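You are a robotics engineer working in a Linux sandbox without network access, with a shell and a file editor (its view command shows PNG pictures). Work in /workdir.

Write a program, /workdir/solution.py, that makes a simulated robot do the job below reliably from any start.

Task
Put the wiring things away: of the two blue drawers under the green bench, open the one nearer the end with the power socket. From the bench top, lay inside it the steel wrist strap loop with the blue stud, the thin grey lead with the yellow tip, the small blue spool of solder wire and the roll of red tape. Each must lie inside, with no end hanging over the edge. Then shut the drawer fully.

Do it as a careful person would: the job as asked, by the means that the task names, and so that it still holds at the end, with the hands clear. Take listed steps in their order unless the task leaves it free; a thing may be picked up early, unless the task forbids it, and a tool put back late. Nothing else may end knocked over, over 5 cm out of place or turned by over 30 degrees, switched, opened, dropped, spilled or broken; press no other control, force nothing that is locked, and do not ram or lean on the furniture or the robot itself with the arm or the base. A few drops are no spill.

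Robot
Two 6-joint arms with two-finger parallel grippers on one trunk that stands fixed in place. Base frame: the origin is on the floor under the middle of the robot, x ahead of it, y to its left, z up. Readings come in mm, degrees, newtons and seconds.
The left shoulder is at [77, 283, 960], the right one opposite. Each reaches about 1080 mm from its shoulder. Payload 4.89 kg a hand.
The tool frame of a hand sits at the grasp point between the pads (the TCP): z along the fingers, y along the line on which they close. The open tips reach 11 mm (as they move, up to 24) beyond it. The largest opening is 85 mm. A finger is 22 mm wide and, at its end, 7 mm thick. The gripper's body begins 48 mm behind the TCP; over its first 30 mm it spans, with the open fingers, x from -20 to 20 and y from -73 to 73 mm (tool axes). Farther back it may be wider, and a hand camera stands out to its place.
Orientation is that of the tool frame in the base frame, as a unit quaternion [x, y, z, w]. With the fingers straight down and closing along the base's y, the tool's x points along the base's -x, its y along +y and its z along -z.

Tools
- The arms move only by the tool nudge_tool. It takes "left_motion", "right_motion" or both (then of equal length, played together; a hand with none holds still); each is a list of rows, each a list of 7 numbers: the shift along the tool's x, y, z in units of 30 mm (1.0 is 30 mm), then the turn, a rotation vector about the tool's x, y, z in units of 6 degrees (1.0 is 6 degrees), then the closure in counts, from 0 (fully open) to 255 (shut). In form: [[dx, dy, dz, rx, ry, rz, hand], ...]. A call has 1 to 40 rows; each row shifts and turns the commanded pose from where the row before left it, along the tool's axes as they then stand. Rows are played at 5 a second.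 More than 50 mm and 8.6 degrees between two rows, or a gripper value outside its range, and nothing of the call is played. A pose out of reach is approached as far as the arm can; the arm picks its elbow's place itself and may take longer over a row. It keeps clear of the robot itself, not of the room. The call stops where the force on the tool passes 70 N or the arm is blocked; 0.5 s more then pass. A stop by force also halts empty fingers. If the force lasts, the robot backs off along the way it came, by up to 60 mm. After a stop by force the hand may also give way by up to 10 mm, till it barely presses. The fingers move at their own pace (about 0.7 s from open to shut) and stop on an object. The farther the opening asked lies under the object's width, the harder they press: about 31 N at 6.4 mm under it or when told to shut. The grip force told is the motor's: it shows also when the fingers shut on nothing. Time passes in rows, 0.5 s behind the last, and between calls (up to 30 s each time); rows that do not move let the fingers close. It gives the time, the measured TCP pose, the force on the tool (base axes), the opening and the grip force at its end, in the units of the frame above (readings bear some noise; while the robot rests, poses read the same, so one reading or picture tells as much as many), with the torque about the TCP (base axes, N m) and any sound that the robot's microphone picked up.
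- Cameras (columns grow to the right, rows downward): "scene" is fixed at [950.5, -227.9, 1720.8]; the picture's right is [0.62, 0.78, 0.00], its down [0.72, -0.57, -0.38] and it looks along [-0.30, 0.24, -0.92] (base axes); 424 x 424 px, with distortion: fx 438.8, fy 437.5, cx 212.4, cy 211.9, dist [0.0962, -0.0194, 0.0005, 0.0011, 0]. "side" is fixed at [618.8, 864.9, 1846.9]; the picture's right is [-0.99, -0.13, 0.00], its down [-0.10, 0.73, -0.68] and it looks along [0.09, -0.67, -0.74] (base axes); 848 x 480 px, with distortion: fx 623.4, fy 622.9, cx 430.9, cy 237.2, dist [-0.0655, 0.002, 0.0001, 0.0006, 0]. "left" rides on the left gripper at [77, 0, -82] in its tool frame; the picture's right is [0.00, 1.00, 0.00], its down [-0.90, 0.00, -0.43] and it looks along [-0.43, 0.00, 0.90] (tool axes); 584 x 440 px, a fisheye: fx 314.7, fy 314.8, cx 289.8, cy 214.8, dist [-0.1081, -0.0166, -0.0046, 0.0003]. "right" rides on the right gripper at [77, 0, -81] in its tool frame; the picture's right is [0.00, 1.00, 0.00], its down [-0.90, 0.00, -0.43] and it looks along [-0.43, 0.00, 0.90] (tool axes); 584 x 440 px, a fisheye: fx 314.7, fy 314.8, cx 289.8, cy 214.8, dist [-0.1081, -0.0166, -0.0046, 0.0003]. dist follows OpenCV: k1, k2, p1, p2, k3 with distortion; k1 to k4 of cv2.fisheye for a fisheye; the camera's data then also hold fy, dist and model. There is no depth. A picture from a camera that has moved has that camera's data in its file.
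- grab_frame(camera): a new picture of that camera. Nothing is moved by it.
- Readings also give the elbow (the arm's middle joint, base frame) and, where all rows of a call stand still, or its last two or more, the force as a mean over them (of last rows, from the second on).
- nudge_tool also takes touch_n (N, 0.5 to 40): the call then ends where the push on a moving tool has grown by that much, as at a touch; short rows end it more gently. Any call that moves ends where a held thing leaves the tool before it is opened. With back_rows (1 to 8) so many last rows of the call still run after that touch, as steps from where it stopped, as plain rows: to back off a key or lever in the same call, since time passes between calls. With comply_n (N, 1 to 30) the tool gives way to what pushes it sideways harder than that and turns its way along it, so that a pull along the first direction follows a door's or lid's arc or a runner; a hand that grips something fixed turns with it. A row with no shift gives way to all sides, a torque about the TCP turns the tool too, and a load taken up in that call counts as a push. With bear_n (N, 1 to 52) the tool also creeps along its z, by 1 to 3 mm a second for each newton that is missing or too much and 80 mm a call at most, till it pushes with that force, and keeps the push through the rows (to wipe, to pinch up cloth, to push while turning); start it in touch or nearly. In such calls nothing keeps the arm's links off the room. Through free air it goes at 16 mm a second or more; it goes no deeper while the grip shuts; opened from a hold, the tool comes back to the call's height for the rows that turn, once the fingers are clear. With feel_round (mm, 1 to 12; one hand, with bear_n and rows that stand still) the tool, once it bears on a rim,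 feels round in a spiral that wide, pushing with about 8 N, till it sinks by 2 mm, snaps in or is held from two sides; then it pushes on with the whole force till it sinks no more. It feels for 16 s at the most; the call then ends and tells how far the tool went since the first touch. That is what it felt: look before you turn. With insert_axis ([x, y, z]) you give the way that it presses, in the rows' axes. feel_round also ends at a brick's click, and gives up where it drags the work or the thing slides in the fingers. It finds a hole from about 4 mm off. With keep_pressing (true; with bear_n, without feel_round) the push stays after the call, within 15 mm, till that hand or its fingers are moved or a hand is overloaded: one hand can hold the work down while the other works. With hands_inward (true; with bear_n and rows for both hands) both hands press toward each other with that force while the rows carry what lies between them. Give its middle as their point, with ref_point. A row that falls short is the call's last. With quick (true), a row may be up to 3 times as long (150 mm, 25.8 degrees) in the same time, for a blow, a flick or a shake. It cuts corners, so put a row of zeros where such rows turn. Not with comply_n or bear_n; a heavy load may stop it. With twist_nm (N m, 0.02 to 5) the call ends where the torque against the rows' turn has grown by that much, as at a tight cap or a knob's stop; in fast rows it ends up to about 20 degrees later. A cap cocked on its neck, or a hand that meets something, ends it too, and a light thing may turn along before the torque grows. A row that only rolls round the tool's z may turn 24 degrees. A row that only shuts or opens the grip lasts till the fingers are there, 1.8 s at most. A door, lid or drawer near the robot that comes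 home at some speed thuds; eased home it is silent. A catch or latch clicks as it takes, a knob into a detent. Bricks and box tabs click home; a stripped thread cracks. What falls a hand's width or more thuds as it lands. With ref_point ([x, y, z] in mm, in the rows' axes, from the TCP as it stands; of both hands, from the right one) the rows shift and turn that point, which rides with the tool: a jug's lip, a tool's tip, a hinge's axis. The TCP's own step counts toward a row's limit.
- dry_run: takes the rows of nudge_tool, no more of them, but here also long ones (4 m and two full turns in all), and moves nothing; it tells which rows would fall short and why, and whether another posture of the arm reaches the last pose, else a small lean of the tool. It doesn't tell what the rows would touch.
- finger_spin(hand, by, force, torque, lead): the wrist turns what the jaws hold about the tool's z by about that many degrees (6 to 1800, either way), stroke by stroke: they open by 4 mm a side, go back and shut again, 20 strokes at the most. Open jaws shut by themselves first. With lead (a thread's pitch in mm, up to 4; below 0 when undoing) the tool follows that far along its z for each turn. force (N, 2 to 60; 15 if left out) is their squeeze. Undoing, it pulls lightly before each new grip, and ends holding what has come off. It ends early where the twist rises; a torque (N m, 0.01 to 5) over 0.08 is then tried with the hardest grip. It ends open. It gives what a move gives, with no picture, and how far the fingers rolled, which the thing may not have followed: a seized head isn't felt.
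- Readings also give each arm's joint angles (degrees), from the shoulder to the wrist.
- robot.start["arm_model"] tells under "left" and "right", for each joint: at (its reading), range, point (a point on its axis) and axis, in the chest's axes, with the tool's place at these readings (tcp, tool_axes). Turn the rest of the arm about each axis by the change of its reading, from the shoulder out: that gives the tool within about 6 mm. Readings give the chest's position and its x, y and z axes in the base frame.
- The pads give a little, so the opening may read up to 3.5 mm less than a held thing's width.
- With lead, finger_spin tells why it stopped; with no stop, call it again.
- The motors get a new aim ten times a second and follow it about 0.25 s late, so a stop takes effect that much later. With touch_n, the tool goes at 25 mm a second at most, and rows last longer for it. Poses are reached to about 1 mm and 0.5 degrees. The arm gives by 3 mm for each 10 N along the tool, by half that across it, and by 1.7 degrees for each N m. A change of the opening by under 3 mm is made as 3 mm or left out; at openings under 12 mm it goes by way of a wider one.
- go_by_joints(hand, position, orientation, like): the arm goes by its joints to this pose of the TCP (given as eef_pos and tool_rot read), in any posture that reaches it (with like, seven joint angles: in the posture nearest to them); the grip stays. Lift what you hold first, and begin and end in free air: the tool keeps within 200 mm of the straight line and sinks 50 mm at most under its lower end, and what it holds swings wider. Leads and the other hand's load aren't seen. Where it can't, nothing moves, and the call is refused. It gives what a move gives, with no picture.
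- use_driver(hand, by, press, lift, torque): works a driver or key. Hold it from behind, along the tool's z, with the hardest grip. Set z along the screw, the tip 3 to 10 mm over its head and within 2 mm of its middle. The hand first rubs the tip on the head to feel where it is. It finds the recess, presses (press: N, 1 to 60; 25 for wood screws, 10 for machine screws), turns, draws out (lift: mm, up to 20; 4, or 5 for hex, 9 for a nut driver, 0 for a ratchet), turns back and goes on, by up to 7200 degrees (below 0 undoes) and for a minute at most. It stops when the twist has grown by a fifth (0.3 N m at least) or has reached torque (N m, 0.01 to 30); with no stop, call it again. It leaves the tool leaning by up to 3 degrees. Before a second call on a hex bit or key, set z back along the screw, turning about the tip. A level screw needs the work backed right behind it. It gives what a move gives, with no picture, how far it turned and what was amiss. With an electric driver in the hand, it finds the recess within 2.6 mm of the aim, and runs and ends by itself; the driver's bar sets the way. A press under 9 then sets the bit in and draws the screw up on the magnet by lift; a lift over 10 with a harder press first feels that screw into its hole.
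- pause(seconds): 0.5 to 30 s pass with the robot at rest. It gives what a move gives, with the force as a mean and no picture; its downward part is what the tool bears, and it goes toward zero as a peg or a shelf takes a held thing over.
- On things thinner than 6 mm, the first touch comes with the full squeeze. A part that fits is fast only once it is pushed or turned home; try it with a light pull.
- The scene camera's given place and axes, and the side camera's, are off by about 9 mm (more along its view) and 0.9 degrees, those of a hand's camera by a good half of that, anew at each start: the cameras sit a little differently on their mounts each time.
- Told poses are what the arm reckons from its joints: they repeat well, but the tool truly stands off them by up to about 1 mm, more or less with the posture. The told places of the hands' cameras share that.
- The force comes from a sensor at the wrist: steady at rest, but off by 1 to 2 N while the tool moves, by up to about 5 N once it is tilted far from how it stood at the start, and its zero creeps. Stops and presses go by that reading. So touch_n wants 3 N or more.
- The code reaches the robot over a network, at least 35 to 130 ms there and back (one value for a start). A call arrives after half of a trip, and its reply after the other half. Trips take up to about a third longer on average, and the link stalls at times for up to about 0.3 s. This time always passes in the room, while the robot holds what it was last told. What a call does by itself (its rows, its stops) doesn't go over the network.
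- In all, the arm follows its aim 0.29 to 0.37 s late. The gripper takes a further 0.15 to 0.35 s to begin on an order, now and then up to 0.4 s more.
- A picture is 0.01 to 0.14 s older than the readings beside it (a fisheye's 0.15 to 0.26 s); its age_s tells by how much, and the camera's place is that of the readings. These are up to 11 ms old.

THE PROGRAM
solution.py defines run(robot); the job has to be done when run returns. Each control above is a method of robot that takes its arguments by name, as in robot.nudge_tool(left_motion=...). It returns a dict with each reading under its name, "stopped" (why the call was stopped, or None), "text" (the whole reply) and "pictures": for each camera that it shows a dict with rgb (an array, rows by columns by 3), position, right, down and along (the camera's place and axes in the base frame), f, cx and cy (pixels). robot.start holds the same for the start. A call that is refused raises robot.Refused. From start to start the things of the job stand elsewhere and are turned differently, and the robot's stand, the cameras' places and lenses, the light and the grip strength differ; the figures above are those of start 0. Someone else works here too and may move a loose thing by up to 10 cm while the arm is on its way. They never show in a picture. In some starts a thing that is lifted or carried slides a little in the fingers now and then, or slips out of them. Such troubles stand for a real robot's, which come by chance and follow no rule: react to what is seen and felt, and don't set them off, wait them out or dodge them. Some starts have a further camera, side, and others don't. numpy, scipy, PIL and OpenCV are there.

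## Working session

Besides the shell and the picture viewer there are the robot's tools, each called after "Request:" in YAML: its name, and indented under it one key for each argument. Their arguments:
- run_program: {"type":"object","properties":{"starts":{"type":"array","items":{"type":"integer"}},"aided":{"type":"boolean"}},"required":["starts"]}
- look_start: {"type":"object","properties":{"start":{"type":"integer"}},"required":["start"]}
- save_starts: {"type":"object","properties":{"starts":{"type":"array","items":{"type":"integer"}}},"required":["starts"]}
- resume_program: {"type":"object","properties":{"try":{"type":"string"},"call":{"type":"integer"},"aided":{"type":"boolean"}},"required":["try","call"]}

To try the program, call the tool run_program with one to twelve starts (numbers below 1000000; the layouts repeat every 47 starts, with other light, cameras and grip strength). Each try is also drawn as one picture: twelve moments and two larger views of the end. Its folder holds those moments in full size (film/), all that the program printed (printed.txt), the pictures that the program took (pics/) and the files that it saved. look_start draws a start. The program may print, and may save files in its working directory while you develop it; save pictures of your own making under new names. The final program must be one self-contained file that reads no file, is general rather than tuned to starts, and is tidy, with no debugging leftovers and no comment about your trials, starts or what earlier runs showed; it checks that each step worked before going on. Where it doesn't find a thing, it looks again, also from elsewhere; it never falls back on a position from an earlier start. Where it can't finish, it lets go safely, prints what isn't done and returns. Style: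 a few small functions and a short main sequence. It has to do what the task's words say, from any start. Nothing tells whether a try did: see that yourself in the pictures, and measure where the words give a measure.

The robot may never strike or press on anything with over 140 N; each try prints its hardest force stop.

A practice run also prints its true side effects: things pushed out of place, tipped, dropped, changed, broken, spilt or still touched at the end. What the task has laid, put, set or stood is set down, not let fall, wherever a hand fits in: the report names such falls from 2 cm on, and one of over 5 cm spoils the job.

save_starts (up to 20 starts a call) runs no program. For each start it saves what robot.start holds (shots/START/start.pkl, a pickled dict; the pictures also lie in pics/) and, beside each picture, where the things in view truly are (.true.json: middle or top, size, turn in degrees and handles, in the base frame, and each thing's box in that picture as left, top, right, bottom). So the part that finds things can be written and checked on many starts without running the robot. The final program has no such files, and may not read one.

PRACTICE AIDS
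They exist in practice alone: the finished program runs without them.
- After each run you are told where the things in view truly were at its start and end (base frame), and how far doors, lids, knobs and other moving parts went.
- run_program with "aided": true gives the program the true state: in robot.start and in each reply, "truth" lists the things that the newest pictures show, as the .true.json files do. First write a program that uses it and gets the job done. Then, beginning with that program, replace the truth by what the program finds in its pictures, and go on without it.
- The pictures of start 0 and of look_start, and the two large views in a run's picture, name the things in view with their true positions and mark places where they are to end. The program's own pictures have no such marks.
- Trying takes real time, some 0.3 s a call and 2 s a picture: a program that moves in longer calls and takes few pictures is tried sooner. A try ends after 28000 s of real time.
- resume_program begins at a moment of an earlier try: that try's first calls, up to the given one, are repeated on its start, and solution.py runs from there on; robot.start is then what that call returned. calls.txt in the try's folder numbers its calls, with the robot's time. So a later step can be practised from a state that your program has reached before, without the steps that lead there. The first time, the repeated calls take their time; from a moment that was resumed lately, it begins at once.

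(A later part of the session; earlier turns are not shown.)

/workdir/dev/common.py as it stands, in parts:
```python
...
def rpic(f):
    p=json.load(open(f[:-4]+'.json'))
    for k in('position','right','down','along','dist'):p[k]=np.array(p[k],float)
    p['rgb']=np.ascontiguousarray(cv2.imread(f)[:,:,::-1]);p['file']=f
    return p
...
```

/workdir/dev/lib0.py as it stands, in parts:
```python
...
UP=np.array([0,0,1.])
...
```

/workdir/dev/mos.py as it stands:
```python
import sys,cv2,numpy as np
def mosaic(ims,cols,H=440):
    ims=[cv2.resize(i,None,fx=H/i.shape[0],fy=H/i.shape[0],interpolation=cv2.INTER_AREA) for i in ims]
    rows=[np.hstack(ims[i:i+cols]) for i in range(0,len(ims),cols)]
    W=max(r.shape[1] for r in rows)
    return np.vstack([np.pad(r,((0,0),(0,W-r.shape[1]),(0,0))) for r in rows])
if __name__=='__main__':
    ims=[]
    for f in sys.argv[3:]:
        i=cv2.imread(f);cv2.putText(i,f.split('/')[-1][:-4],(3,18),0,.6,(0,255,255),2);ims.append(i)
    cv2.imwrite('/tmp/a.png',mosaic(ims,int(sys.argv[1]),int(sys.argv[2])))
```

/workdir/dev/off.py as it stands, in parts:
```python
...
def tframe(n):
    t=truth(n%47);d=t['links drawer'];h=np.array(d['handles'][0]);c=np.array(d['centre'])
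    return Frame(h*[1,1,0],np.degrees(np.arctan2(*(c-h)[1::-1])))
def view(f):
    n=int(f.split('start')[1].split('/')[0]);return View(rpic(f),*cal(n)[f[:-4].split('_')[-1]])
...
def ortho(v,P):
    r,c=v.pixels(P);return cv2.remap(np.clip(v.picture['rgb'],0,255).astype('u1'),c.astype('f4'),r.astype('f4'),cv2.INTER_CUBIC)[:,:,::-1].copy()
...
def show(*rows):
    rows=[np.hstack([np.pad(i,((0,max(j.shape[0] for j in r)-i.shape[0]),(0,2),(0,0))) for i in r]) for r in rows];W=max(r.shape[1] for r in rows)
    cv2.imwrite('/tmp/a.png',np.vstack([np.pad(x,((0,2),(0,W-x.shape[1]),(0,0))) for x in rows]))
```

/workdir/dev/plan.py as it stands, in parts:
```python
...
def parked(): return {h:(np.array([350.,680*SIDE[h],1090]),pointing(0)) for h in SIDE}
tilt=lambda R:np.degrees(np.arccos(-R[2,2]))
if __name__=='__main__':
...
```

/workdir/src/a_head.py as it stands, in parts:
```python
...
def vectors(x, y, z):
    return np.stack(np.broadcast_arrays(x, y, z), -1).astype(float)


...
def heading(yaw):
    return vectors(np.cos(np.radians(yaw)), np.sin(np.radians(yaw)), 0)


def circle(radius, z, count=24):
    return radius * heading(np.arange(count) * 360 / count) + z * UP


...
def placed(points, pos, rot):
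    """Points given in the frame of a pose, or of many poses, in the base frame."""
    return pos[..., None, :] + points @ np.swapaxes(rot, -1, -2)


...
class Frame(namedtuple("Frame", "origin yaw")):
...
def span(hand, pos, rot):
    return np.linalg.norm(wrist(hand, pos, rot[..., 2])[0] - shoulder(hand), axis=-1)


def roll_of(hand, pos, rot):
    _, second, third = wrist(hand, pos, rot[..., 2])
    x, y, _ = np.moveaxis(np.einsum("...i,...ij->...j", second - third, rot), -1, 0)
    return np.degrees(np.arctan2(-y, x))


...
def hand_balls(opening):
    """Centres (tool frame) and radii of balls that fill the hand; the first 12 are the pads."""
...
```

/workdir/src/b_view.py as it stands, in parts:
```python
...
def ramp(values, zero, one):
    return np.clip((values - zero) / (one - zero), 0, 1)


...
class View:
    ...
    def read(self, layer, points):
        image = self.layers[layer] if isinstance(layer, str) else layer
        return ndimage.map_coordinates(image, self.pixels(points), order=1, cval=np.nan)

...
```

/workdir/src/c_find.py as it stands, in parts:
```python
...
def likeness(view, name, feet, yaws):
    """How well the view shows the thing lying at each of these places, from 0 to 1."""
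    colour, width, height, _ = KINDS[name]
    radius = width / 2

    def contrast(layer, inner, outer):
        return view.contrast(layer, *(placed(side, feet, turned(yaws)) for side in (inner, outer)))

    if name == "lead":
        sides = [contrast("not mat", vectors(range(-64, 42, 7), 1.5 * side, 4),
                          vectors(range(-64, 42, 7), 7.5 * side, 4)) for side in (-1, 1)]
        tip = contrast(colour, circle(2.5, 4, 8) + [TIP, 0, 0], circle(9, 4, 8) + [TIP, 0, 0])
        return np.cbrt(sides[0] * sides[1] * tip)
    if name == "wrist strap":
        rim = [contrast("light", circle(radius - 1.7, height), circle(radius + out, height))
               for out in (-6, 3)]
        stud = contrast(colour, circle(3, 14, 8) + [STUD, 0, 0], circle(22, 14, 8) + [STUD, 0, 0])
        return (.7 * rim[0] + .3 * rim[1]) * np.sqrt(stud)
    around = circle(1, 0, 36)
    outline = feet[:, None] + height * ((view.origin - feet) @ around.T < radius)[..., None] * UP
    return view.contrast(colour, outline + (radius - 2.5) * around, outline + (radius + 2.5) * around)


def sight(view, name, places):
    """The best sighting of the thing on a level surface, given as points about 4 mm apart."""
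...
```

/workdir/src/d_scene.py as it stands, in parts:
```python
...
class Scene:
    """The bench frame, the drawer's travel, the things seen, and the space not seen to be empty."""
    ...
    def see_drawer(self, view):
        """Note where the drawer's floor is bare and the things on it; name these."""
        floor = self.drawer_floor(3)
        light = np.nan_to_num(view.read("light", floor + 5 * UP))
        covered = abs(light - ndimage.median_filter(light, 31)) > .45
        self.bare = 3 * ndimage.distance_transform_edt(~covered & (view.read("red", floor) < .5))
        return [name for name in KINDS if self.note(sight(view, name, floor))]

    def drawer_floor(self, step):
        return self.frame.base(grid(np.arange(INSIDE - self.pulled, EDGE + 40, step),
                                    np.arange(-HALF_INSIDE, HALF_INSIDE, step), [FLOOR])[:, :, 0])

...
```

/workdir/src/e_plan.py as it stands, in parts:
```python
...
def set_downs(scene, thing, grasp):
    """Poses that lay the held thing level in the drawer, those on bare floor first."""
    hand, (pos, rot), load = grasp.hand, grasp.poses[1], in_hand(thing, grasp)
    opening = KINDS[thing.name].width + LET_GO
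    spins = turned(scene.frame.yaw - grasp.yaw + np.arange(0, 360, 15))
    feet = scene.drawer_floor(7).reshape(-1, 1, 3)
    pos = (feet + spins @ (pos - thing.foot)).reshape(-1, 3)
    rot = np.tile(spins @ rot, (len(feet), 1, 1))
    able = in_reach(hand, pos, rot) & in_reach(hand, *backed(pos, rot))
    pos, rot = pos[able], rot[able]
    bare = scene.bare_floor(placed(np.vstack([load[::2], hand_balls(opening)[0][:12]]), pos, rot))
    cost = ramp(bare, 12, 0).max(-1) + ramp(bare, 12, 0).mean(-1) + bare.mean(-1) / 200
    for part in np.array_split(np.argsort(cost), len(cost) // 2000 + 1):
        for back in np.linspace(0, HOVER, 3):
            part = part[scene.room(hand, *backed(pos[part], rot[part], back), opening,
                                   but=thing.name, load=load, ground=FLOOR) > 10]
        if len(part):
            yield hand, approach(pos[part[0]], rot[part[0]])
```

```bash
cd /workdir && python - <<'E'
s=open('src/e_plan.py').read()
s=s.replace("    opening = KINDS[thing.name].width + LET_GO\n","    width = KINDS[thing.name].width\n").replace("hand_balls(opening)[0][:12]","hand_balls(width)[0][:12]").replace("back), opening,\n                                   but=thing.name, load","back), width + LET_GO,\n                                   but=thing.name, load")
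s=s.replace("cost = ramp(bare, 12, 0).max(-1) + ramp(bare, 12, 0).mean(-1) + bare.mean(-1) / 200","cost = ramp(bare, 9, 0).max(-1) + ramp(bare, 9, 0).mean(-1) + bare.mean(-1) / 50")
open('src/e_plan.py','w').write(s)
s=open('dev/plan.py').read()
s=s.replace("np.arccos(-R[2,2])","np.arccos(min(1,-R[2,2]))").replace(";break\n",""";Fl=sc.drawer_floor(3);sc.bare=np.minimum(sc.bare,np.maximum(0,cKDTree(placed(load,q,Q)[:,:2]).query(Fl[...,:2])[0]-4));break\n""")
open('dev/plan.py','w').write(s)
E
cat > dev/dbg.py <<'E'


# ---- development logging
import time as _time, traceback as _tb
_log = None
def _w(*a): print(*a, file=_log)
np.set_printoptions(precision=1, suppress=True, linewidth=200)
_TRUE = dict(zip(KINDS, ['steel wrist band','crimped lead','solder wire spool','insulating tape']))
_truth = {}
class _Spy:
    def __init__(s, r): s.r = r; s.start = r.start; s.Refused = r.Refused; s.n = 0
    def __getattr__(s, name):
        def call(**kw):
            out = getattr(s.r, name)(**kw); s.n += 1
            if name == 'nudge_tool':
                h = 'left' if 'left_motion' in kw else 'right'; rows = kw[h + '_motion']
                heard = [l for l in out['text'].split('\n') if l.startswith('heard')]
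                _w('  #%d t%.0f %s %d rows g%d' % (s.n, out['time'], h[0], len(rows), rows[-1][6]), {k: v for k, v in kw.items() if 'motion' not in k} or '', np.array(out[h + '_eef_pos']), 'F', np.array(out[h + '_ft_force']), 'w', out[h + '_width'], (out['stopped'] or '')[:110], *heard)
            if name == 'dry_run' and 'every row' not in out['text']: _w('  dry', out['text'][:260].replace('\n', ' '))
            if name == 'grab_frame':
                _truth.clear(); _truth.update({t['name']: t for t in out.get('truth', [])})
                _w('  #%d pic' % s.n, kw['camera'], 'drawer %s' % _truth.get('links drawer', {}).get('now'))
            return out
        return call
def _wrap(name, fmt=lambda a, r: ''):
    f = globals()[name]
    def g(*a, **k):
        _w(name, *[x for x in a if isinstance(x, (str, int))]); t = _time.process_time()
        try: r = f(*a, **k)
        except Trouble as e: _w(name, 'TROUBLE', e); raise
        m = fmt(a, r)
        if m: _w(name, '=>', m, 'cpu %.1f' % (_time.process_time() - t))
        return r
    globals()[name] = g
_tilt = lambda R: np.degrees(np.arccos(min(1, -R[2, 2])))
_wrap('survey', lambda a, r: f'{r.frame} ' + ' '.join(f'{t.name}{t.foot}{t.score:.2f}' for t in r.things.values()))
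_wrap('slide_drawer', lambda a, r: f'pulled {a[1].pulled:.1f}')
_wrap('line_up', lambda a, r: f'{r[1].hand} tilt {_tilt(r[1].poses[1][1]):.0f} turn {r[1].yaw - r[0].yaw:.0f} span {span(r[1].hand, *r[1].poses[1]):.0f} roll {roll_of(r[1].hand, *r[1].poses[1]):.0f} at {r[1].poses[1][0]}')
_wrap('pick_up'); _wrap('set_down', lambda a, r: f'aim {a[-1][0]}'); _wrap('look_inside'); _wrap('look_down_on'); _wrap('put_away')
_note = Scene.note
def _n(s, new):
    r = _note(s, new); T = _truth.get(_TRUE[new.name])
    if new.foot is not None and (s.things.get(new.name) is new or (new.foot[2] == FLOOR and new.score > .25)):
        e = '' if not T else f"err {new.foot - np.array(T['centre']) + 5 * (new.name[0] == 'w') * heading(T['yaw'])} tilt {T.get('tilt')}"
        _w(f'    see {new.name} {new.foot} yaw {new.yaw:.0f} s{new.score:.2f} d{new.doubt:.1f}', 'ok' if r else 'NO', e)
    return r
Scene.note = _n
_run = run
def run(robot):
    global _log
    _log = open('log.txt', 'w', buffering=1)
    try: _run(_Spy(robot))
    except Exception: _w(_tb.format_exc()); print(_tb.format_exc()[-400:])
    _w('cpu', _time.process_time())
E
cat > dev/build.sh <<'E'
#!/bin/bash
cd /workdir; cat src/*.py > solution.py; [ "$1" = final ] || cat dev/dbg.py >> solution.py
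python -c "import solution" && wc -l solution.py
E
chmod +x dev/build.sh; dev/build.sh; cd dev; python plan.py 1 2 5 9 14 25 30 34
```

```text
840 solution.py
 1 wr#0 l t25 sk 0 rm27  h 45(129, 103)b 8 | le#0 l t 0 sk 0 rm30  h 45(255,  68)b 9 | so#0 l t20 sk 0 rm30  hNOROUTE(178, -65)b12 | ta#0 l t 0 sk 0 rm30  h 45(143,-135)b12 2s
 2 wr#0 r t35 sk 0 rm30  h 45(122, 103)b10 | le#0 r t 0 sk 0 rm30  h 45(255,  68)b 9 | so#0 r t 5 sk 0 rm30  h 45(178, -58)b 9 | ta#0 l t 0 sk 0 rm30  h 45(143,-135)b12 2s
 5 wr#0 r t 0 sk 0 rm30  h 95(129, 110)b11 | le#0 r t 0 sk 0 rm30  h 95(255,  68)b 9 | so#0 r t 0 sk 0 rm30  h 45(178, -65)b12 | ta#0 l t 0 sk 0 rm30  h 45(143,-135)b12 2s
 9 wr#0 l t 0 sk 0 rm30  h 45(129, 110)b11 | le#0 r t 0 sk 0 rm30  h 45(255,  68)b 9 | so#0 r t 0 sk 0 rm30  h 45(178, -65)b12 | ta#0 l t 0 sk 0 rm30  h 45(143,-135)b12 2s
14 wr#0 r t 0 sk 0 rm30  h 45(129, 110)b11 | le#0 r t30 sk 0 rm30  h 45(157,-100)b11 | so#0 r t 0 sk 0 rm30  h 45(262,  82)b11 | ta#0 l t 0 sk 0 rm30  h 45(213,-100)b 9 2s
25 wr#0 r t 0 sk 0 rm30  h 45(129, 110)b11 | le#0 r t 0 sk 0 rm30  h 45(255,  68)b 9 | so#0 r t 0 sk 0 rm30  h195(185,  -9)b 0 | ta#0 r t 0 sk 0 rm30  h 45(262, -44)b 0 2s
30 wr#0 r t50 sk40 rm 6  h 45(311,-142)b 8 | le#0 r t 0 sk 0 rm30  h 45(255,  68)b 9 | so#0 r t30 sk 0 rm28  h 45(136,-142)b 9 | ta#0 l t 0 sk 0 rm30  h 45(129, 103)b 9 2s
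34 wr#0 r t40 sk80 rm30  h 45(115, 110)b10 | le#0 r t 0 sk 0 rm30  h 45(255,  68)b 9 | so#0 l t40 sk 0 rm30  h 45(136,-142)b 9 | ta#0 l t 0 sk 0 rm30  h 45(178, -65)b 9 2s
```

Request:
run_program:
  starts: [0,24]
  aided: true

```text
start 0: the program ran to its end; ended at 361 s after 197 calls; force stops 0; side effects: none; picture: runs/008_start0/film.png
truly, at the start (base frame, mm): links drawer middle [896.0, 203.0, 633.0], slid to 0.0 (shut 0.0, open 363.0); steel wrist band middle [981.0, -9.0, 808.0], turned -44.0 degrees; crimped lead middle [870.0, -201.0, 804.0], turned -87.0 degrees; solder wire spool middle [819.0, -215.0, 818.0], turned 14.0 degrees; insulating tape middle [781.0, 158.0, 809.0], turned 105.0 degrees; heat gun switch middle [992.0, 311.0, 977.0], slid to 0.0 (shut 0.0, open 14.0); battery link middle [792.0, 551.0, 809.0], turned -91.0 degrees; battery link middle [827.0, 544.0, 809.0], turned -87.0 degrees; links tray middle [844.0, 552.0, 820.0], turned -89.0 degrees; battery link middle [862.0, 545.0, 809.0], turned -87.0 degrees; heat gun middle [1017.0, 247.0, 885.0], turned -69.0 degrees; battery link middle [897.0, 552.0, 809.0], turned -91.0 degrees
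truly, at the end (base frame, mm): links drawer middle [896.0, 203.0, 633.0], slid to 0.0 (shut 0.0, open 363.0); steel wrist band middle [806.0, 305.0, 615.0], turned 141.0 degrees; crimped lead middle [880.0, 243.0, 619.0], turned 30.0 degrees; solder wire spool middle [867.0, 145.0, 623.0], turned 69.0 degrees; insulating tape middle [908.0, 335.0, 617.0], turned 30.0 degrees
truly, parts that move: links drawer slides from 0 (shut) to 363 (open) mm: 0 at the start, 0 to 330 on the way, 0 at the end; heat gun switch slides from 0 (shut) to 14 (open) mm: 0 at the start, 0 to 0 on the way, 0 at the end; continuity tester power switch turns from 0 (shut) to 90 (open) degrees: 0 at the start, 0 to 0 on the way, 0 at the end; continuity tester lid turns from 0 (shut) to 85 (open) degrees: -0 at the start, -0 to -0 on the way, -0 at the end; continuity tester start button slides from 0 (shut) to 4 (open) mm: -0 at the start, -0 to -0 on the way, -0 at the end
tape: the fingers did not get hold of it

start 24: the program ran to its end; ended at 447 s after 228 calls; force stops 0; side effects: none; picture: runs/008_start24/film.png
truly, at the start (base frame, mm): links drawer middle [893.0, 216.0, 633.0], slid to 0.0 (shut 0.0, open 363.0); steel wrist band middle [957.0, -94.0, 808.0], turned -146.0 degrees; crimped lead middle [1062.0, -70.0, 804.0], turned -74.0 degrees; solder wire spool middle [768.0, -68.0, 818.0], turned 76.0 degrees; insulating tape middle [817.0, 243.0, 809.0], turned 133.0 degrees; battery link middle [766.0, 557.0, 809.0], turned -88.0 degrees; battery link middle [802.0, 553.0, 809.0], turned -83.0 degrees; heat gun switch middle [982.0, 331.0, 977.0], slid to 0.0 (shut 0.0, open 14.0); links tray middle [818.0, 562.0, 820.0], turned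 -86.0 degrees; battery link middle [837.0, 556.0, 809.0], turned -84.0 degrees; battery link middle [871.0, 565.0, 809.0], turned -87.0 degrees; heat gun middle [1010.0, 268.0, 885.0], turned -66.0 degrees
truly, at the end (base frame, mm): links drawer middle [893.0, 216.0, 633.0], slid to -0.0 (shut 0.0, open 363.0); steel wrist band middle [876.0, 138.0, 613.0], turned -12.0 degrees; crimped lead middle [941.0, 90.0, 618.0], turned 144.0 degrees; solder wire spool middle [910.0, 70.0, 623.0], turned 93.0 degrees; insulating tape middle [902.0, 352.0, 614.0], turned 48.0 degrees
truly, parts that move: links drawer slides from 0 (shut) to 363 (open) mm: 0 at the start, 0 to 338.3 on the way, -0 at the end; heat gun switch slides from 0 (shut) to 14 (open) mm: 0 at the start, 0 to 0 on the way, 0 at the end; continuity tester power switch turns from 0 (shut) to 90 (open) degrees: 0 at the start, 0 to 0 on the way, 0 at the end; continuity tester lid turns from 0 (shut) to 85 (open) degrees: -0 at the start, -0 to -0 on the way, -0 at the end; continuity tester start button slides from 0 (shut) to 4 (open) mm: -0 at the start, -0 to -0 on the way, -0 at the end
lead: the fingers did not get hold of it
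lead: the fingers did not get hold of it
```

```bash
cd /workdir; cp -r runs/008_* data/; grep -v ' pic ' runs/008_start0/log.txt | sed -n '/^survey =>/,$p' | sed -E 's/stopped in row ([0-9]+) \((left|right) hand\): the force on the tool changed.*(heard.*)?$/TOUCH \1/' | cut -c1-170
```

```text
survey => Frame(origin=array([684.8, 195.6,   0. ]), yaw=np.float64(0.5120685196136984)) tape[783.  160.3 800. ]1.00 wrist strap[976.6  -4.6 800. ]0.99 solder spool[ 819.
slide_drawer 150 135
  #43 t83 l 14 rows g0  [642.6 194.8 734.7] F [0.5 0.7 1.5] w 85.2 
  #44 t84 l 1 rows g165  [642.5 194.8 734.7] F [0.5 0.9 1.3] w 29.9 
  #45 t86 l 3 rows g165  [664.7 195.8 689.5] F [0.8 1.1 1.8] w 29.9 
  #46 t88 l 8 rows g165 {'touch_n': 10} [682.4 195.8 653.6] F [0.7 1.1 2. ] w 29.9 
  #47 t89 l 1 rows g255  [679.7 195.8 652.1] F [-5.9  1.   1.7] w 11.6 
  #48 t92 l 11 rows g255 {'comply_n': 8} [537.3 194.1 652.1] F [15.9  1.4  1.5] w 11.2 
  #49 t93 l 2 rows g255  [537.4 194.1 652.2] F [-2.   0.6  1.6] w 11.2 
  #50 t95 l 1 rows g165  [538.8 194.3 652.3] F [1.  1.  1.4] w 29.9 
  #51 t97 l 7 rows g165  [500.1 193.9 733.9] F [0.9 1.  0.6] w 29.9 
slide_drawer => pulled 144.0 cpu 0.1
slide_drawer 340 310 280 250
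  #53 t99 l 6 rows g165  [584.4 194.2 802.8] F [-0.2 -0.7  0.8] w 29.9 
  #54 t100 l 1 rows g105  [584.4 194.3 802.7] F [-0.4 -0.4  0.7] w 50.0 
  #55 t102 l 3 rows g105  [583.8 194.7 753.1] F [ 0.2 -0.3  0.5] w 50.0 
  #56 t104 l 9 rows g105 {'touch_n': 10} [585.2 194.5 713.2] F [ 0.2 -0.2  1. ] w 50.0 
  #57 t106 l 1 rows g255  [582.8 194.5 712.8] F [-4.  -0.1  1.7] w 16.0 
  #58 t109 l 14 rows g255 {'comply_n': 8} [395.  192.4 712.9] F [14.5 -1.   2.3] w 16.0 
  #59 t110 l 2 rows g255  [395.1 192.4 712.9] F [-2.3 -2.2  6.4] w 16.0 
  #60 t112 l 1 rows g105  [395.  192.4 712.9] F [ 0.4 -0.3  0.5] w 49.6 
  #61 t114 l 7 rows g105  [395.7 192.7 801.7] F [ 0.1 -0.2  0.5] w 49.6 
slide_drawer => pulled 333.2 cpu 0.1
look_inside
  #63 t118 l 14 rows g105  [560.3 195.5 877.1] F [-0.4  0.1  0.7] w 49.6 
  #64 t119 l 1 rows g0  [560.4 195.7 878.3] F [0.2 0.  0.7] w 85.2 
    see wrist strap [467.9 231.3 605. ] yaw 302 s0.29 d20.2 NO err [-509.5  236.8 -203. ] tilt 0
put_away wrist strap
line_up wrist strap
  #68 t124 l 12 rows g0  [935.2  21.4 902.5] F [1.2 1.3 1.7] w 85.2 
    see wrist strap [976.   -6.1 800. ] yaw 314 s0.97 d5.7 ok err [-1.4 -0.6 -8. ] tilt 0
  #72 t127 l 3 rows g0  [937.2  22.9 901.7] F [1.  0.8 1.7] w 85.2 
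    see wrist strap [976.2  -5.7 800. ] yaw 314 s0.95 d6.2 ok err [-1.2 -0.2 -8. ] tilt 0
line_up => left tilt 30 turn 10 span 791 roll 19 at [973.3  -3.6 823.7] cpu 1.6
pick_up
  #75 t130 l 2 rows g0  [946.7  15.8 880.2] F [1.5 0.7 2.1] w 85.2 
  #76 t134 l 15 rows g0 {'touch_n': 6} [973.6  -3.4 823.7] F [1.5 1.1 1.8] w 85.2 
  #77 t136 l 1 rows g255  [973.5  -3.4 823.9] F [1.5 0.9 1.8] w 63.2 
  #78 t137 l 5 rows g255  [952.4  12.1 868.4] F [1.1 1.3 1. ] w 63.2 
  #80 t147 l 40 rows g255  [522.8 273.5 843.4] F [-0.3 -1.  -0.7] w 63.2 
  #81 t149 l 7 rows g255  [523.7 273.5 705.1] F [-0.2 -1.1 -0.1] w 63.2 
set_down left
  #82 t150 l 4 rows g255  [482.6 295.4 653.7] F [-0.4 -0.9 -0.2] w 63.2 
  #83 t153 l 10 rows g255 {'touch_n': 4} [482.9 295.5 630.9] F [-0.5 -1.2  0.2] w 63.2 TOUCH 10
  #84 t154 l 1 rows g30  [482.9 295.4 630.9] F [-0.6 -0.8  0.2] w 75.1 
  #85 t156 l 7 rows g30  [522.3 272.1 709.5] F [-0.4 -1.3 -0.2] w 75.1 
set_down => aim [482.8 295.1 628.7] cpu 0.0
look_inside
  #87 t161 l 21 rows g30  [560.  194.7 877.4] F [ 0.7 -0.3  0.7] w 75.1 
  #88 t162 l 1 rows g0  [560.  194.6 877.4] F [ 0.8 -0.2  0.5] w 85.2 
    see wrist strap [478.2 297.2 605. ] yaw 137 s0.96 d7.1 ok err [ -1.7  -0.7 -10. ] tilt 4
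put_away lead
line_up lead
  #91 t168 l 16 rows g0  [ 349.6  680.8 1089.9] F [ 0.8 -0.4  0.7] w 85.2 
  #93 t173 r 20 rows g0  [ 868.3 -202.8  915.2] F [ 0.2 -0.2  0.3] w 85.2 
    see lead [ 870.4 -201.6  800. ] yaw 273 s1.00 d3.7 ok err [ 0.4 -0.6 -4. ] tilt 0
    see solder spool [ 818.8 -215.1  800. ] yaw 0 s1.00 d4.6 ok err [ -0.2  -0.1 -18. ] tilt 0
line_up => right tilt 0 turn 120 span 736 roll 153 at [ 870.4 -201.6  824.8] cpu 0.7
pick_up
  #96 t176 r 1 rows g81  [ 868.3 -203.   915.4] F [-0.1  0.   0.2] w 58.5 
  #97 t177 r 2 rows g81  [ 870.9 -202.1  890.3] F [ 0.1 -0.2  0.3] w 58.5 
  #98 t180 r 15 rows g81 {'touch_n': 6} [ 869.5 -200.8  824.2] F [0.3 0.2 0.3] w 58.0 
  #99 t182 r 1 rows g255  [ 869.5 -200.7  824.9] F [0.7 0.2 1.5] w 7.1 
  #100 t183 r 4 rows g255  [ 870.7 -201.6  868.8] F [ 0.4  0.2 -0.5] w 7.1 
  #102 t192 r 40 rows g255  [549.1 240.5 744.6] F [ 0.1  0.  -0.5] w 7.1 
  #103 t194 r 2 rows g255  [548.8 240.4 719.4] F [0.3 0.2 0.2] w 7.1 
set_down right
  #104 t195 r 4 rows g255  [550.6 241.3 655.5] F [ 0.3 -0.1 -0.1] w 7.1 
  #105 t197 r 11 rows g255 {'touch_n': 4} [550.8 241.8 640.6] F [ 0.2 -0.1  0.5] w 7.1 TOUCH 8
  #106 t198 r 1 rows g198  [550.8 241.9 640.7] F [0.1 0.  0.1] w 19.2 
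  #107 t200 r 7 rows g198  [550.1 242.  731.5] F [ 0.5  0.1 -0.3] w 19.2 
set_down => aim [550.2 241.4 629.8] cpu 0.0
look_inside
  #109 t202 r 6 rows g198  [561.4 193.9 878. ] F [0.2 0.1 0. ] w 19.2 
  #110 t204 r 1 rows g0  [561.2 193.8 877.2] F [ 0.2 -0.2  0.1] w 85.2 
    see wrist strap [480.6 300.4 605. ] yaw 145 s0.86 d9.1 ok err [  0.7   2.5 -10. ] tilt 4
put_away solder spool
line_up solder spool
  #114 t210 r 14 rows g0  [ 819.1 -214.3  913. ] F [ 0.1 -0.1  0. ] w 85.2 
    see solder spool [ 794.9 -186.5  800. ] yaw 0 s1.00 d3.5 ok err [  0.9   1.5 -18. ] tilt 0
  #118 t214 r 3 rows g0  [ 795.6 -186.7  912.3] F [0.8 0.  0.1] w 85.2 
    see solder spool [ 795.  -186.9  800. ] yaw 0 s1.00 d3.7 ok err [  1.    1.1 -18. ] tilt 0
line_up => right tilt 0 turn 180 span 668 roll 8 at [ 795.  -186.9  822.9] cpu 2.6
pick_up
  #121 t216 r 2 rows g0  [ 795.3 -186.3  887.9] F [ 0.4  0.  -0.1] w 85.2 
  #122 t220 r 15 rows g0 {'touch_n': 6} [ 795.4 -187.4  823.7] F [ 0.2 -0.4  0.2] w 85.2 
  #123 t222 r 1 rows g255  [ 795.4 -187.4  823.8] F [ 0.3 -0.4  0. ] w 54.7 
  #124 t224 r 4 rows g255  [ 794.6 -187.1  867.5] F [ 0.3 -0.3 -2.7] w 54.7 
  #126 t231 r 31 rows g255  [537.  143.2 716.4] F [ 0.3  0.  -2.6] w 54.7 
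set_down right
  #127 t232 r 4 rows g255  [536.7 142.4 652.5] F [ 0.5  0.  -2.4] w 54.7 
  #128 t235 r 10 rows g255 {'touch_n': 4} [537.5 143.3 628.7] F [ 0.4  0.  -2.5] w 54.7 TOUCH 10
  #129 t237 r 1 rows g54  [537.6 143.3 628.7] F [ 0.4 -0.2 -0.2] w 67.2 
  #130 t239 r 7 rows g54  [537.7 143.3 719.4] F [ 0.3  0.1 -0.3] w 67.2 
set_down => aim [537.  143.3 627.9] cpu 0.0
look_inside
  #132 t241 r 8 rows g54  [560.6 194.5 877.5] F [0.4 0.1 0. ] w 67.2 
  #133 t243 r 1 rows g0  [560.7 194.4 877.4] F [ 0.3  0.2 -0.2] w 85.2 
    see wrist strap [480.7 300.3 605. ] yaw 140 s0.86 d9.2 ok err [  0.8   2.4 -10. ] tilt 4
    see solder spool [538.9 143.  605. ] yaw 0 s1.00 d6.1 ok err [  1.9   1.  -18. ] tilt 0
put_away tape
line_up tape
  #136 t251 r 25 rows g0  [ 351.4 -680.2 1091.1] F [ 0.2  0.1 -0.2] w 85.2 
  #138 t255 l 19 rows g0  [782.9 159.9 910.9] F [ 0.1 -0.1  0.8] w 85.2 
    see tape [781.1 157.1 800. ] yaw 0 s1.00 d3.6 ok err [ 0.1 -0.9 -9. ] tilt 0
  #142 t258 l 3 rows g0  [781.1 157.5 911.1] F [0.5 0.6 0.8] w 85.2 
    see tape [781.  157.2 800. ] yaw 0 s1.00 d3.7 ok err [-0.  -0.8 -9. ] tilt 0
line_up => left tilt 0 turn 250 span 664 roll -80 at [781.  157.2 821.2] cpu 1.9
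pick_up
  #145 t261 l 2 rows g0  [780.9 157.2 886.1] F [0.4 0.3 1.2] w 85.2 
  #146 t264 l 14 rows g0 {'touch_n': 6} [781.1 156.9 821.3] F [0.5 0.  1.2] w 85.2 
  #147 t266 l 1 rows g255  [781.3 156.4 824. ] F [ 1.5 -0.7  7.5] w 0.0 
  #148 t268 l 1 rows g0  [781.4 156.4 824. ] F [0.9 0.3 0.8] w 85.2 
  #149 t270 l 4 rows g0  [780.3 157.8 863.3] F [0.4 0.2 0.9] w 85.2 
pick_up TROUBLE the fingers did not get hold of it
look_down_on
  #151 t277 l 33 rows g0  [ 745.   157.8 1053.1] F [1.4 1.1 1.6] w 85.2 
    see tape [783.3  88.7 800. ] yaw 0 s1.00 d6.2 ok err [ 1.3  1.7 -9. ] tilt 0
look_inside
  #155 t284 l 25 rows g0  [560.7 194.2 877.7] F [0.8 0.  1.2] w 85.2 
    see wrist strap [478.4 297.2 605. ] yaw 133 s0.97 d7.0 ok err [ -1.5  -0.7 -10. ] tilt 4
    see solder spool [535.7 139.9 605. ] yaw 0 s1.00 d6.1 ok err [ -1.3  -2.1 -18. ] tilt 0
put_away TROUBLE the fingers did not get hold of it
put_away tape
line_up tape
  #159 t289 l 8 rows g0  [783.6  89.  911.2] F [0.6 0.3 0.6] w 85.2 
    see tape [780.8  86.1 800. ] yaw 0 s1.00 d3.6 ok err [-1.2 -0.9 -9. ] tilt 0
line_up => left tilt 0 turn 180 span 691 roll -15 at [780.8  86.1 821.2] cpu 1.1
pick_up
  #162 t292 l 2 rows g0  [781.2  85.7 886.5] F [0.9 0.7 1.3] w 85.2 
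  #163 t295 l 15 rows g0 {'touch_n': 6} [780.6  86.1 820.4] F [ 0.8 -0.1  1.3] w 85.2 
  #164 t297 l 1 rows g255  [780.6  86.1 820.7] F [0.4 0.2 1.7] w 60.0 
  #165 t299 l 4 rows g255  [780.6  85.8 866.9] F [0.5 0.1 0.6] w 60.0 
  #167 t306 l 31 rows g255  [578.9 334.  715.3] F [0.4 0.5 0.6] w 60.0 
set_down left
  #168 t308 l 4 rows g255  [577.5 332.5 651.2] F [0.  0.8 0.7] w 60.0 
  #169 t310 l 11 rows g255 {'touch_n': 4} [577.3 332.7 629.8] F [0.7 0.6 2.4] w 60.0 TOUCH 10
  #170 t311 l 1 rows g39  [577.3 332.7 629.8] F [0.8 0.1 1.3] w 72.1 
  #171 t313 l 6 rows g39  [577.5 332.3 719.4] F [ 0.3 -0.2  0.3] w 72.1 
set_down => aim [577.4 332.7 626.2] cpu 0.0
look_inside
  #173 t316 l 12 rows g39  [561.4 195.1 878.9] F [0.4 0.3 0.8] w 72.1 
  #174 t318 l 1 rows g0  [561.5 195.1 878.9] F [0.5 0.1 0.9] w 85.2 
    see wrist strap [478.2 297.2 605. ] yaw 134 s0.96 d7.2 ok err [ -1.6  -0.7 -10. ] tilt 4
    see solder spool [535.6 139.5 605. ] yaw 0 s1.00 d6.2 ok err [ -1.4  -2.5 -18. ] tilt 0
    see tape [577.4 330.3 605. ] yaw 0 s0.98 d7.6 ok err [ -0.6  -0.7 -12. ] tilt 4
slide_drawer 125
  #178 t323 l 14 rows g0  [394.8 194.  802.9] F [0.6 0.1 1.7] w 85.2 
  #179 t324 l 1 rows g105  [394.9 194.1 803. ] F [0.6 0.1 1.5] w 50.0 
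  #180 t326 l 3 rows g105  [395.  192.7 752.2] F [0.4 0.6 1.2] w 50.0 
  #181 t328 l 8 rows g105 {'touch_n': 10} [395.5 192.5 713.3] F [0.5 0.3 1.2] w 50.0 
  #182 t330 l 1 rows g255  [395.4 192.5 713.4] F [0.8 0.5 2.3] w 16.0 
  #183 t333 l 14 rows g255 {'comply_n': 8} [598.6 194.5 713.5] F [-14.   -1.1   4.3] w 16.0 
  #184 t334 l 1 rows g255  [598.4 194.5 713.5] F [-0.2 -0.6  0.7] w 16.0 
  #185 t336 l 1 rows g105  [598.4 194.5 713.5] F [0.5 0.1 0.8] w 49.6 
  #186 t338 l 7 rows g105  [600.7 195.2 804.1] F [0.7 0.4 0.6] w 49.6 
slide_drawer => pulled 129.9 cpu 0.1
slide_drawer 0
  #188 t340 l 6 rows g105  [512.7 193.9 734.8] F [1.3 1.5 2.1] w 49.6 
  #189 t341 l 1 rows g165  [512.7 193.8 734.7] F [1.2 1.5 2. ] w 29.6 
  #190 t342 l 3 rows g165  [534.6 193.8 690. ] F [0.9 1.8 2. ] w 29.6 
  #191 t345 l 9 rows g165 {'touch_n': 10} [551.4 194.9 653.4] F [1.2 1.4 2. ] w 29.6 
  #192 t346 l 1 rows g255  [552.1 194.9 652.9] F [ 3.4 -0.6  2.1] w 11.6 
  #193 t349 l 9 rows g255 {'comply_n': 8} [668.9 195.9 653. ] F [-12.3  -0.3   4.9] w 11.6 
  #194 t353 l 37 rows g255 {'touch_n': 15} [679.5 196.1 652.7] F [0.2 1.3 1.9] w 11.6 TOUCH 17
  #195 t354 l 1 rows g165  [679.5 196.3 654. ] F [0.7 1.7 1.6] w 29.9 
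  #196 t356 l 7 rows g165  [641.9 196.2 735.2] F [1.2 1.7 1.6] w 29.9 
slide_drawer => pulled 1.9 cpu 0.1
  #197 t360 l 18 rows g165  [ 351.2  681.8 1089.1] F [0.6 0.  1.1] w 29.9 
cpu 18.269051904
```

```bash
cd /workdir && cat > dev/lg.sh <<'E'
#!/bin/bash
grep -v ' pic ' /workdir/runs/$1/log.txt | sed -n "$2p" | sed -E 's/stopped in row ([0-9]+) \((left|right) hand\): the force on the tool changed by as much as was asked.{0,40}/TOUCH \1 /' | cut -c1-${3:-170}
E
chmod +x dev/lg.sh; dev/lg.sh 008_start24 '/^put_away lead/,/^put_away sold/' | grep -v 'see wrist'; cat > /tmp/t.py <<'E'
import sys;sys.path.insert(0,'/workdir/dev')
from off import *
sc=Scene(Frame(np.array([684.8,195.6,0]),.512));sc.pulled=333.2;r=[];q=[]
fs=sorted(glob.glob('/workdir/data/008_start0/pics/*t.png'));fs=[f for f in fs if abs(rpic(f)['position'][2]-960)<3]
for f in (fs[0],fs[-1]):
    v=view(f);sc.see_drawer(v);im=ortho(v,sc.drawer_floor(3)+5*UP);m=im.copy();m[sc.bare==0]=(0,255,255)
    r+=[cv2.resize(x,None,fx=3.3,fy=3.3,interpolation=cv2.INTER_NEAREST) for x in (im,m)];q.append(v.picture['rgb'][:,:,::-1])
fs=sorted(glob.glob('/workdir/data/008_start24/pics/*t.png'));q.append(cv2.imread(fs[-1]))
show(r,q)
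E
python /tmp/t.py
```

```text
put_away lead
line_up lead
  #96 t177 r 22 rows g0  [1009.2 -126.8  881.3] F [-0.5 -0.4 -1.9] w 84.7 
    see lead [1063.4  -68.2  800. ] yaw 286 s1.00 d4.3 ok err [ 1.4  1.8 -4. ] tilt 0
line_up => right tilt 50 turn 120 span 810 roll 151 at [1056.5  -75.2  824.7] cpu 0.8
pick_up
  #99 t180 r 1 rows g81  [1009.1 -126.6  881.4] F [-0.6 -0.4 -2. ] w 58.1 
  #100 t181 r 2 rows g81  [1021.8 -110.6  866.5] F [-0.6 -1.  -2.1] w 58.1 
  #101 t185 r 14 rows g81 {'touch_n': 6} [1056.   -74.4  825. ] F [-1.  -0.5 -1.6] w 58.1 
  #102 t187 r 1 rows g255  [1056.1  -74.4  831.8] F [-1.7 -0.2  6.3] w 0.0 
  #103 t189 r 1 rows g81  [1056.3  -74.5  831. ] F [-0.4 -0.4 -2.2] w 57.7 
  #104 t191 r 6 rows g81  [1020.1 -114.1  864. ] F [ 0.  -0.7 -1.9] w 57.7 
pick_up TROUBLE the fingers did not get hold of it
look_down_on
  #106 t200 r 40 rows g81  [ 972.1 -121.  1049.3] F [ 0.  -0.2 -0.9] w 57.7 
  #107 t201 r 2 rows g81  [ 970.8 -121.1 1053.4] F [-0.9  0.  -1.2] w 57.7 
  #108 t202 r 1 rows g0  [ 970.7 -121.2 1053.5] F [-0.9  0.  -1.2] w 85.0 
    see lead [1069.2  -70.9  800. ] yaw 277 s1.00 d6.6 ok err [ 3.2  0.1 -4. ] tilt 0
look_inside
  #111 t210 r 26 rows g0  [ 350.1 -680.5 1087.9] F [0.  0.6 0. ] w 85.0 
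  #113 t214 l 16 rows g0  [550.  186.8 878.2] F [0.5 0.  0.8] w 85.0 
put_away TROUBLE the fingers did not get hold of it
put_away lead
line_up lead
  #116 t220 l 16 rows g0  [ 348.9  680.  1090.3] F [ 0.4 -0.9  0.4] w 85.0 
  #118 t226 r 25 rows g0  [1012.9 -135.2  876. ] F [-0.3 -0.2 -1.7] w 85.0 
    see lead [1067.3  -69.7  800. ] yaw 276 s1.00 d4.5 ok err [ 1.3  1.3 -4. ] tilt 0
line_up => right tilt 55 turn 131 span 810 roll 152 at [1060.   -77.3  823.7] cpu 0.7
pick_up
  #121 t230 r 1 rows g96  [1013.4 -134.2  876. ] F [-0.4 -0.3 -2.2] w 53.2 
  #122 t232 r 2 rows g96  [1022.7 -115.8  860.9] F [-0.6 -0.8 -1.6] w 53.2 
  #123 t235 r 15 rows g96 {'touch_n': 6} [1059.5  -76.9  823.5] F [-0.9 -0.3 -2. ] w 53.2 
  #124 t237 r 1 rows g255  [1059.3  -76.4  831.7] F [-2.9 -0.2  9.4] w 0.0 
  #125 t239 r 1 rows g96  [1059.1  -76.5  831.2] F [-0.3 -0.8 -2.3] w 53.2 
  #126 t242 r 7 rows g96  [1016.6 -124.5  861.4] F [-0.3 -0.5 -1.7] w 53.2 
pick_up TROUBLE the fingers did not get hold of it
look_down_on
  #128 t250 r 40 rows g96  [ 974.5 -129.2 1048.5] F [-0.4  0.2 -1.1] w 53.2 
  #129 t252 r 2 rows g96  [ 973.4 -129.2 1054.2] F [-0.3 -0.3 -0.5] w 53.2 
  #130 t253 r 1 rows g0  [ 973.2 -129.  1053.5] F [-0.1 -0.3 -0.8] w 85.0 
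    see lead [1070.4  -70.9  800. ] yaw 261 s1.00 d6.6 ok err [ 3.4  1.1 -4. ] tilt 0
look_inside
  #133 t260 r 26 rows g0  [ 349.6 -680.  1089.3] F [ 0.3 -0.1  0.1] w 85.0 
  #135 t264 l 16 rows g0  [553.2 188.6 876.6] F [-0.1  0.1  0. ] w 85.0 
put_away TROUBLE the fingers did not get hold of it
put_away lead
line_up lead
  #138 t270 l 16 rows g0  [ 349.8  679.8 1091.2] F [ 0.3 -0.6  0. ] w 85.0 
  #140 t277 r 27 rows g0  [1010.1 -121.5  883.2] F [-0.3 -0.8 -1.7] w 85.0 
    see lead [1068.4  -70.1  800. ] yaw 260 s1.00 d4.3 ok err [ 1.4  1.9 -4. ] tilt 0
line_up => right tilt 50 turn 140 span 808 roll 156 at [1060.9  -76.5  824.7] cpu 0.8
pick_up
  #143 t280 r 1 rows g111  [1010.2 -121.9  883.3] F [-0.3 -0.6 -1.8] w 47.9 
  #144 t281 r 2 rows g111  [1023.1 -108.2  866.4] F [-0.5 -0.9 -2.3] w 47.9 
  #145 t284 r 14 rows g111 {'touch_n': 6} [1061.   -76.7  824.7] F [ 0.  -0.3 -2.1] w 47.9 
  #146 t286 r 1 rows g255  [1061.4  -76.4  829.9] F [-1.4 -0.8  4. ] w 7.7 
  #147 t288 r 6 rows g255  [1020.2 -111.4  865.4] F [-0.1 -0.7 -2.7] w 7.3 
  #149 t297 r 40 rows g255  [801.2  81.2 916. ] F [-0.9  1.3 -1.5] w 7.3 
  #150 t303 r 26 rows g255  [546.8 115.2 688. ] F [-1.4  1.2 -1.6] w 7.3 
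set_down right
  #151 t305 r 5 rows g255  [599.1  69.  654.7] F [-1.5  1.4 -1.3] w 7.3 
  #152 t306 r 10 rows g255 {'touch_n': 4} [599.1  69.1 644.2] F [-0.9  1.4 -0.8] w 7.3 TOUCH 6 
  #153 t308 r 7 rows g255 {'touch_n': 8} [599.1  69.3 644.2] F [-0.9  2.  -1.2] w 7.3 TOUCH 3 
  #154 t309 r 1 rows g198  [599.1  69.2 644.2] F [-1.1  1.6 -1.9] w 19.2 
  #155 t311 r 7 rows g198  [546.8 113.5 702.4] F [-1.1  0.9 -1.5] w 19.2 
set_down => aim [599.1  69.3 629.7] cpu 0.0
look_inside
  #157 t316 r 20 rows g198  [551.5 187.1 878.6] F [-0.2  0.3 -0.4] w 19.2 
  #158 t318 r 1 rows g0  [551.6 187.  878.7] F [-0.2  0.  -0.4] w 85.0 
put_away solder spool
```

View /tmp/a.png

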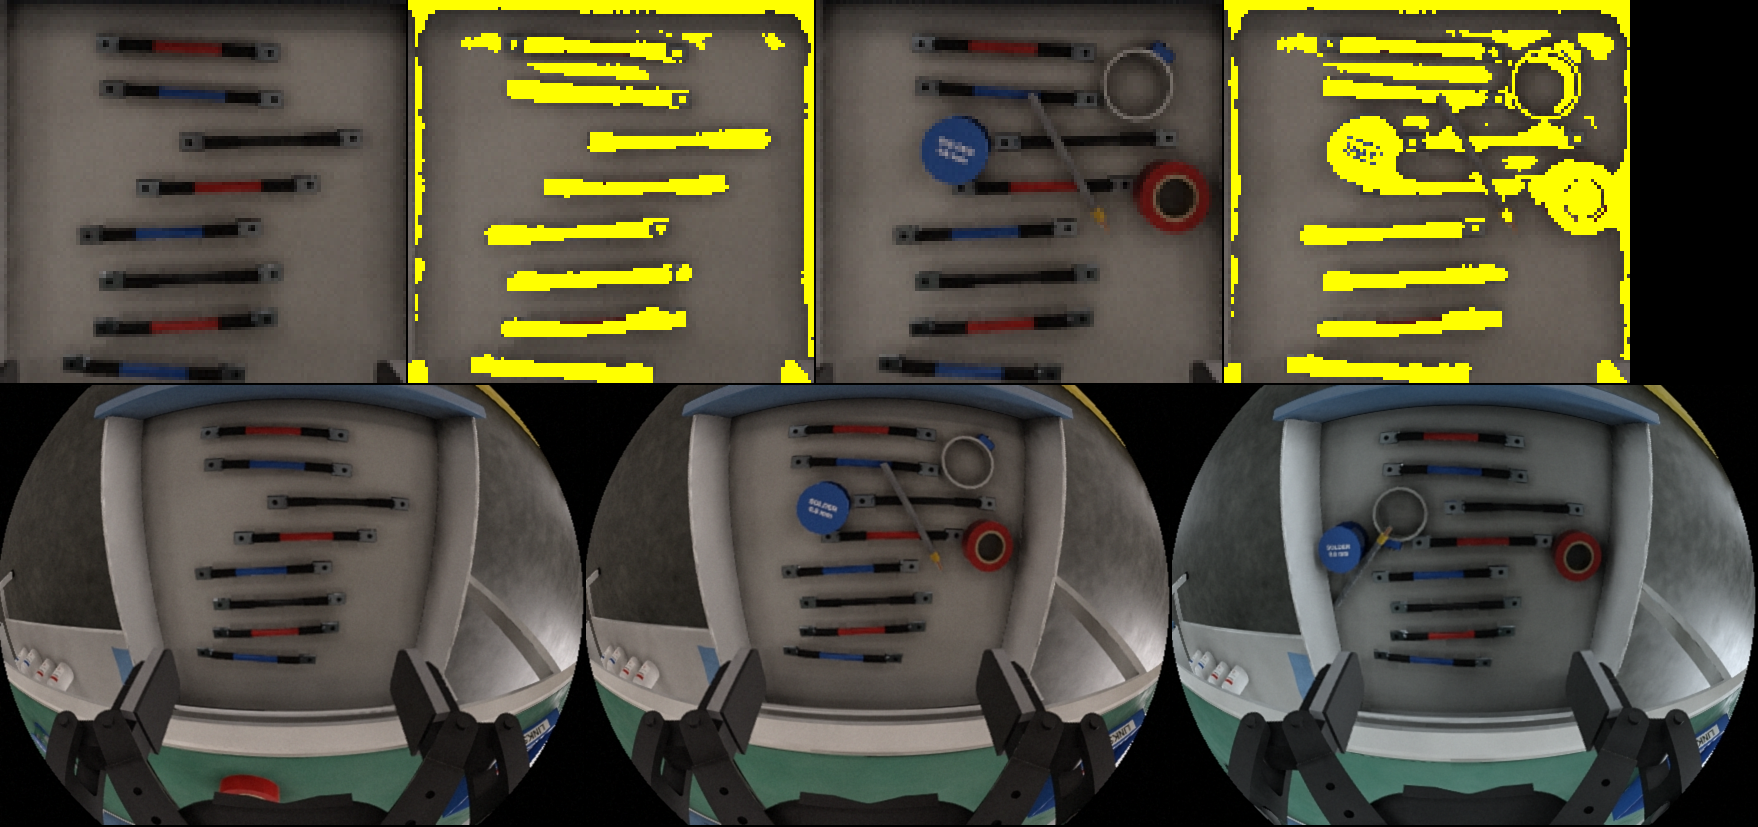

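```bash
cd /workdir && python - <<'E'
s=open('src/d_scene.py').read()
a=s.index('        light = np.nan_to_num(view.read("light"');b=s.index('        return [name for name in KINDS if self.note')
s=s[:a]+'''        light, red, blue = (np.nan_to_num(view.read(layer, floor + 5 * UP), nan=1)
                            for layer in ("light", "red", "blue"))
        plain = (ndimage.morphological_gradient(light, 3) < .45) & (red + blue < .5)
        self.bare = 3 * ndimage.distance_transform_edt(plain)
'''+s[b:]
open('src/d_scene.py','w').write(s)
s=open('src/c_find.py').read()
a=s.index('        sides = [contrast("not mat"');b=s.index('    if name == "wrist strap"')
s=s[:a]+'''        tip = contrast(colour, circle(2.5, 4, 8) + [TIP, 0, 0], circle(9, 4, 8) + [TIP, 0, 0])
        on_mat, along = feet[0, 2] > RIM, range(-64, 42, 7)
        left, right = (contrast("not mat" if on_mat else "light", vectors(along, 1.5 * side, 4),
                                vectors(along, 7.5 * side, 4)) for side in (1, -1))
        return np.cbrt(left * right * tip) if on_mat else np.sqrt(tip) * (.9 + left * right / 10)
'''+s[b:]
open('src/c_find.py','w').write(s)
E
cat > /tmp/t.py <<'E'
import sys;sys.path.insert(0,'/workdir/dev')
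from off import *
R=[]
for n,p in ((0,330),(24,338)):
  sc=Scene(tframe(n));sc.pulled=p;r=[]
  fs=sorted(glob.glob(f'/workdir/data/008_start{n}/pics/*t.png'));fs=[f for f in fs if abs(rpic(f)['position'][2]-960)<3]
  for f in fs:
    v=view(f);print(f[-12:],[(s.name[:2],round(s.score,2),round(s.yaw)) for s in (sight(v,k,sc.drawer_floor(3)) for k in KINDS)])
  for f in (fs[0],fs[-1]):
    v=view(f);sc.see_drawer(v);im=ortho(v,sc.drawer_floor(3)+5*UP);m=im.copy();m[sc.bare==0]=(0,255,255)
    r+=[cv2.resize(x,None,fx=3,fy=3,interpolation=cv2.INTER_NEAREST) for x in (im,m)]
  R.append(r)
show(*R)
E
python /tmp/t.py
```

```text
085_left.png [('wr', np.float64(0.33), 59), ('le', 0.0, 0), ('so', np.float64(0.18), 0), ('ta', np.float64(0.17), 0)]
113_left.png [('wr', np.float64(0.96), 138), ('le', 0.0, 0), ('so', np.float64(0.19), 0), ('ta', np.float64(0.18), 0)]
39_right.png [('wr', np.float64(0.86), 134), ('le', np.float64(0.93), 30), ('so', np.float64(0.17), 0), ('ta', np.float64(0.19), 0)]
65_right.png [('wr', np.float64(0.86), 140), ('le', np.float64(0.94), 30), ('so', np.float64(1.0), 0), ('ta', np.float64(0.18), 0)]
189_left.png [('wr', np.float64(0.97), 133), ('le', np.float64(0.92), 30), ('so', np.float64(1.0), 0), ('ta', np.float64(0.19), 0)]
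210_left.png [('wr', np.float64(0.96), 134), ('le', np.float64(0.92), 30), ('so', np.float64(1.0), 0), ('ta', np.float64(0.98), 0)]
093_left.png [('wr', np.float64(0.32), 307), ('le', 0.0, 0), ('so', np.float64(0.19), 0), ('ta', np.float64(0.16), 0)]
18_right.png [('wr', np.float64(0.87), 339), ('le', 0.0, 0), ('so', np.float64(0.19), 0), ('ta', np.float64(0.16), 0)]
143_left.png [('wr', np.float64(0.94), 341), ('le', 0.0, 0), ('so', np.float64(0.19), 0), ('ta', np.float64(0.17), 0)]
168_left.png [('wr', np.float64(0.94), 343), ('le', 0.0, 0), ('so', np.float64(0.2), 0), ('ta', np.float64(0.17), 0)]
95_right.png [('wr', np.float64(0.77), -4), ('le', np.float64(0.9), 321), ('so', np.float64(0.19), 0), ('ta', np.float64(0.16), 0)]
221_left.png [('wr', np.float64(0.91), 344), ('le', np.float64(0.9), 312), ('so', np.float64(0.99), 0), ('ta', np.float64(0.17), 0)]
246_left.png [('wr', np.float64(0.92), -3), ('le', np.float64(0.9), 312), ('so', np.float64(0.99), 0), ('ta', np.float64(0.94), 0)]
```

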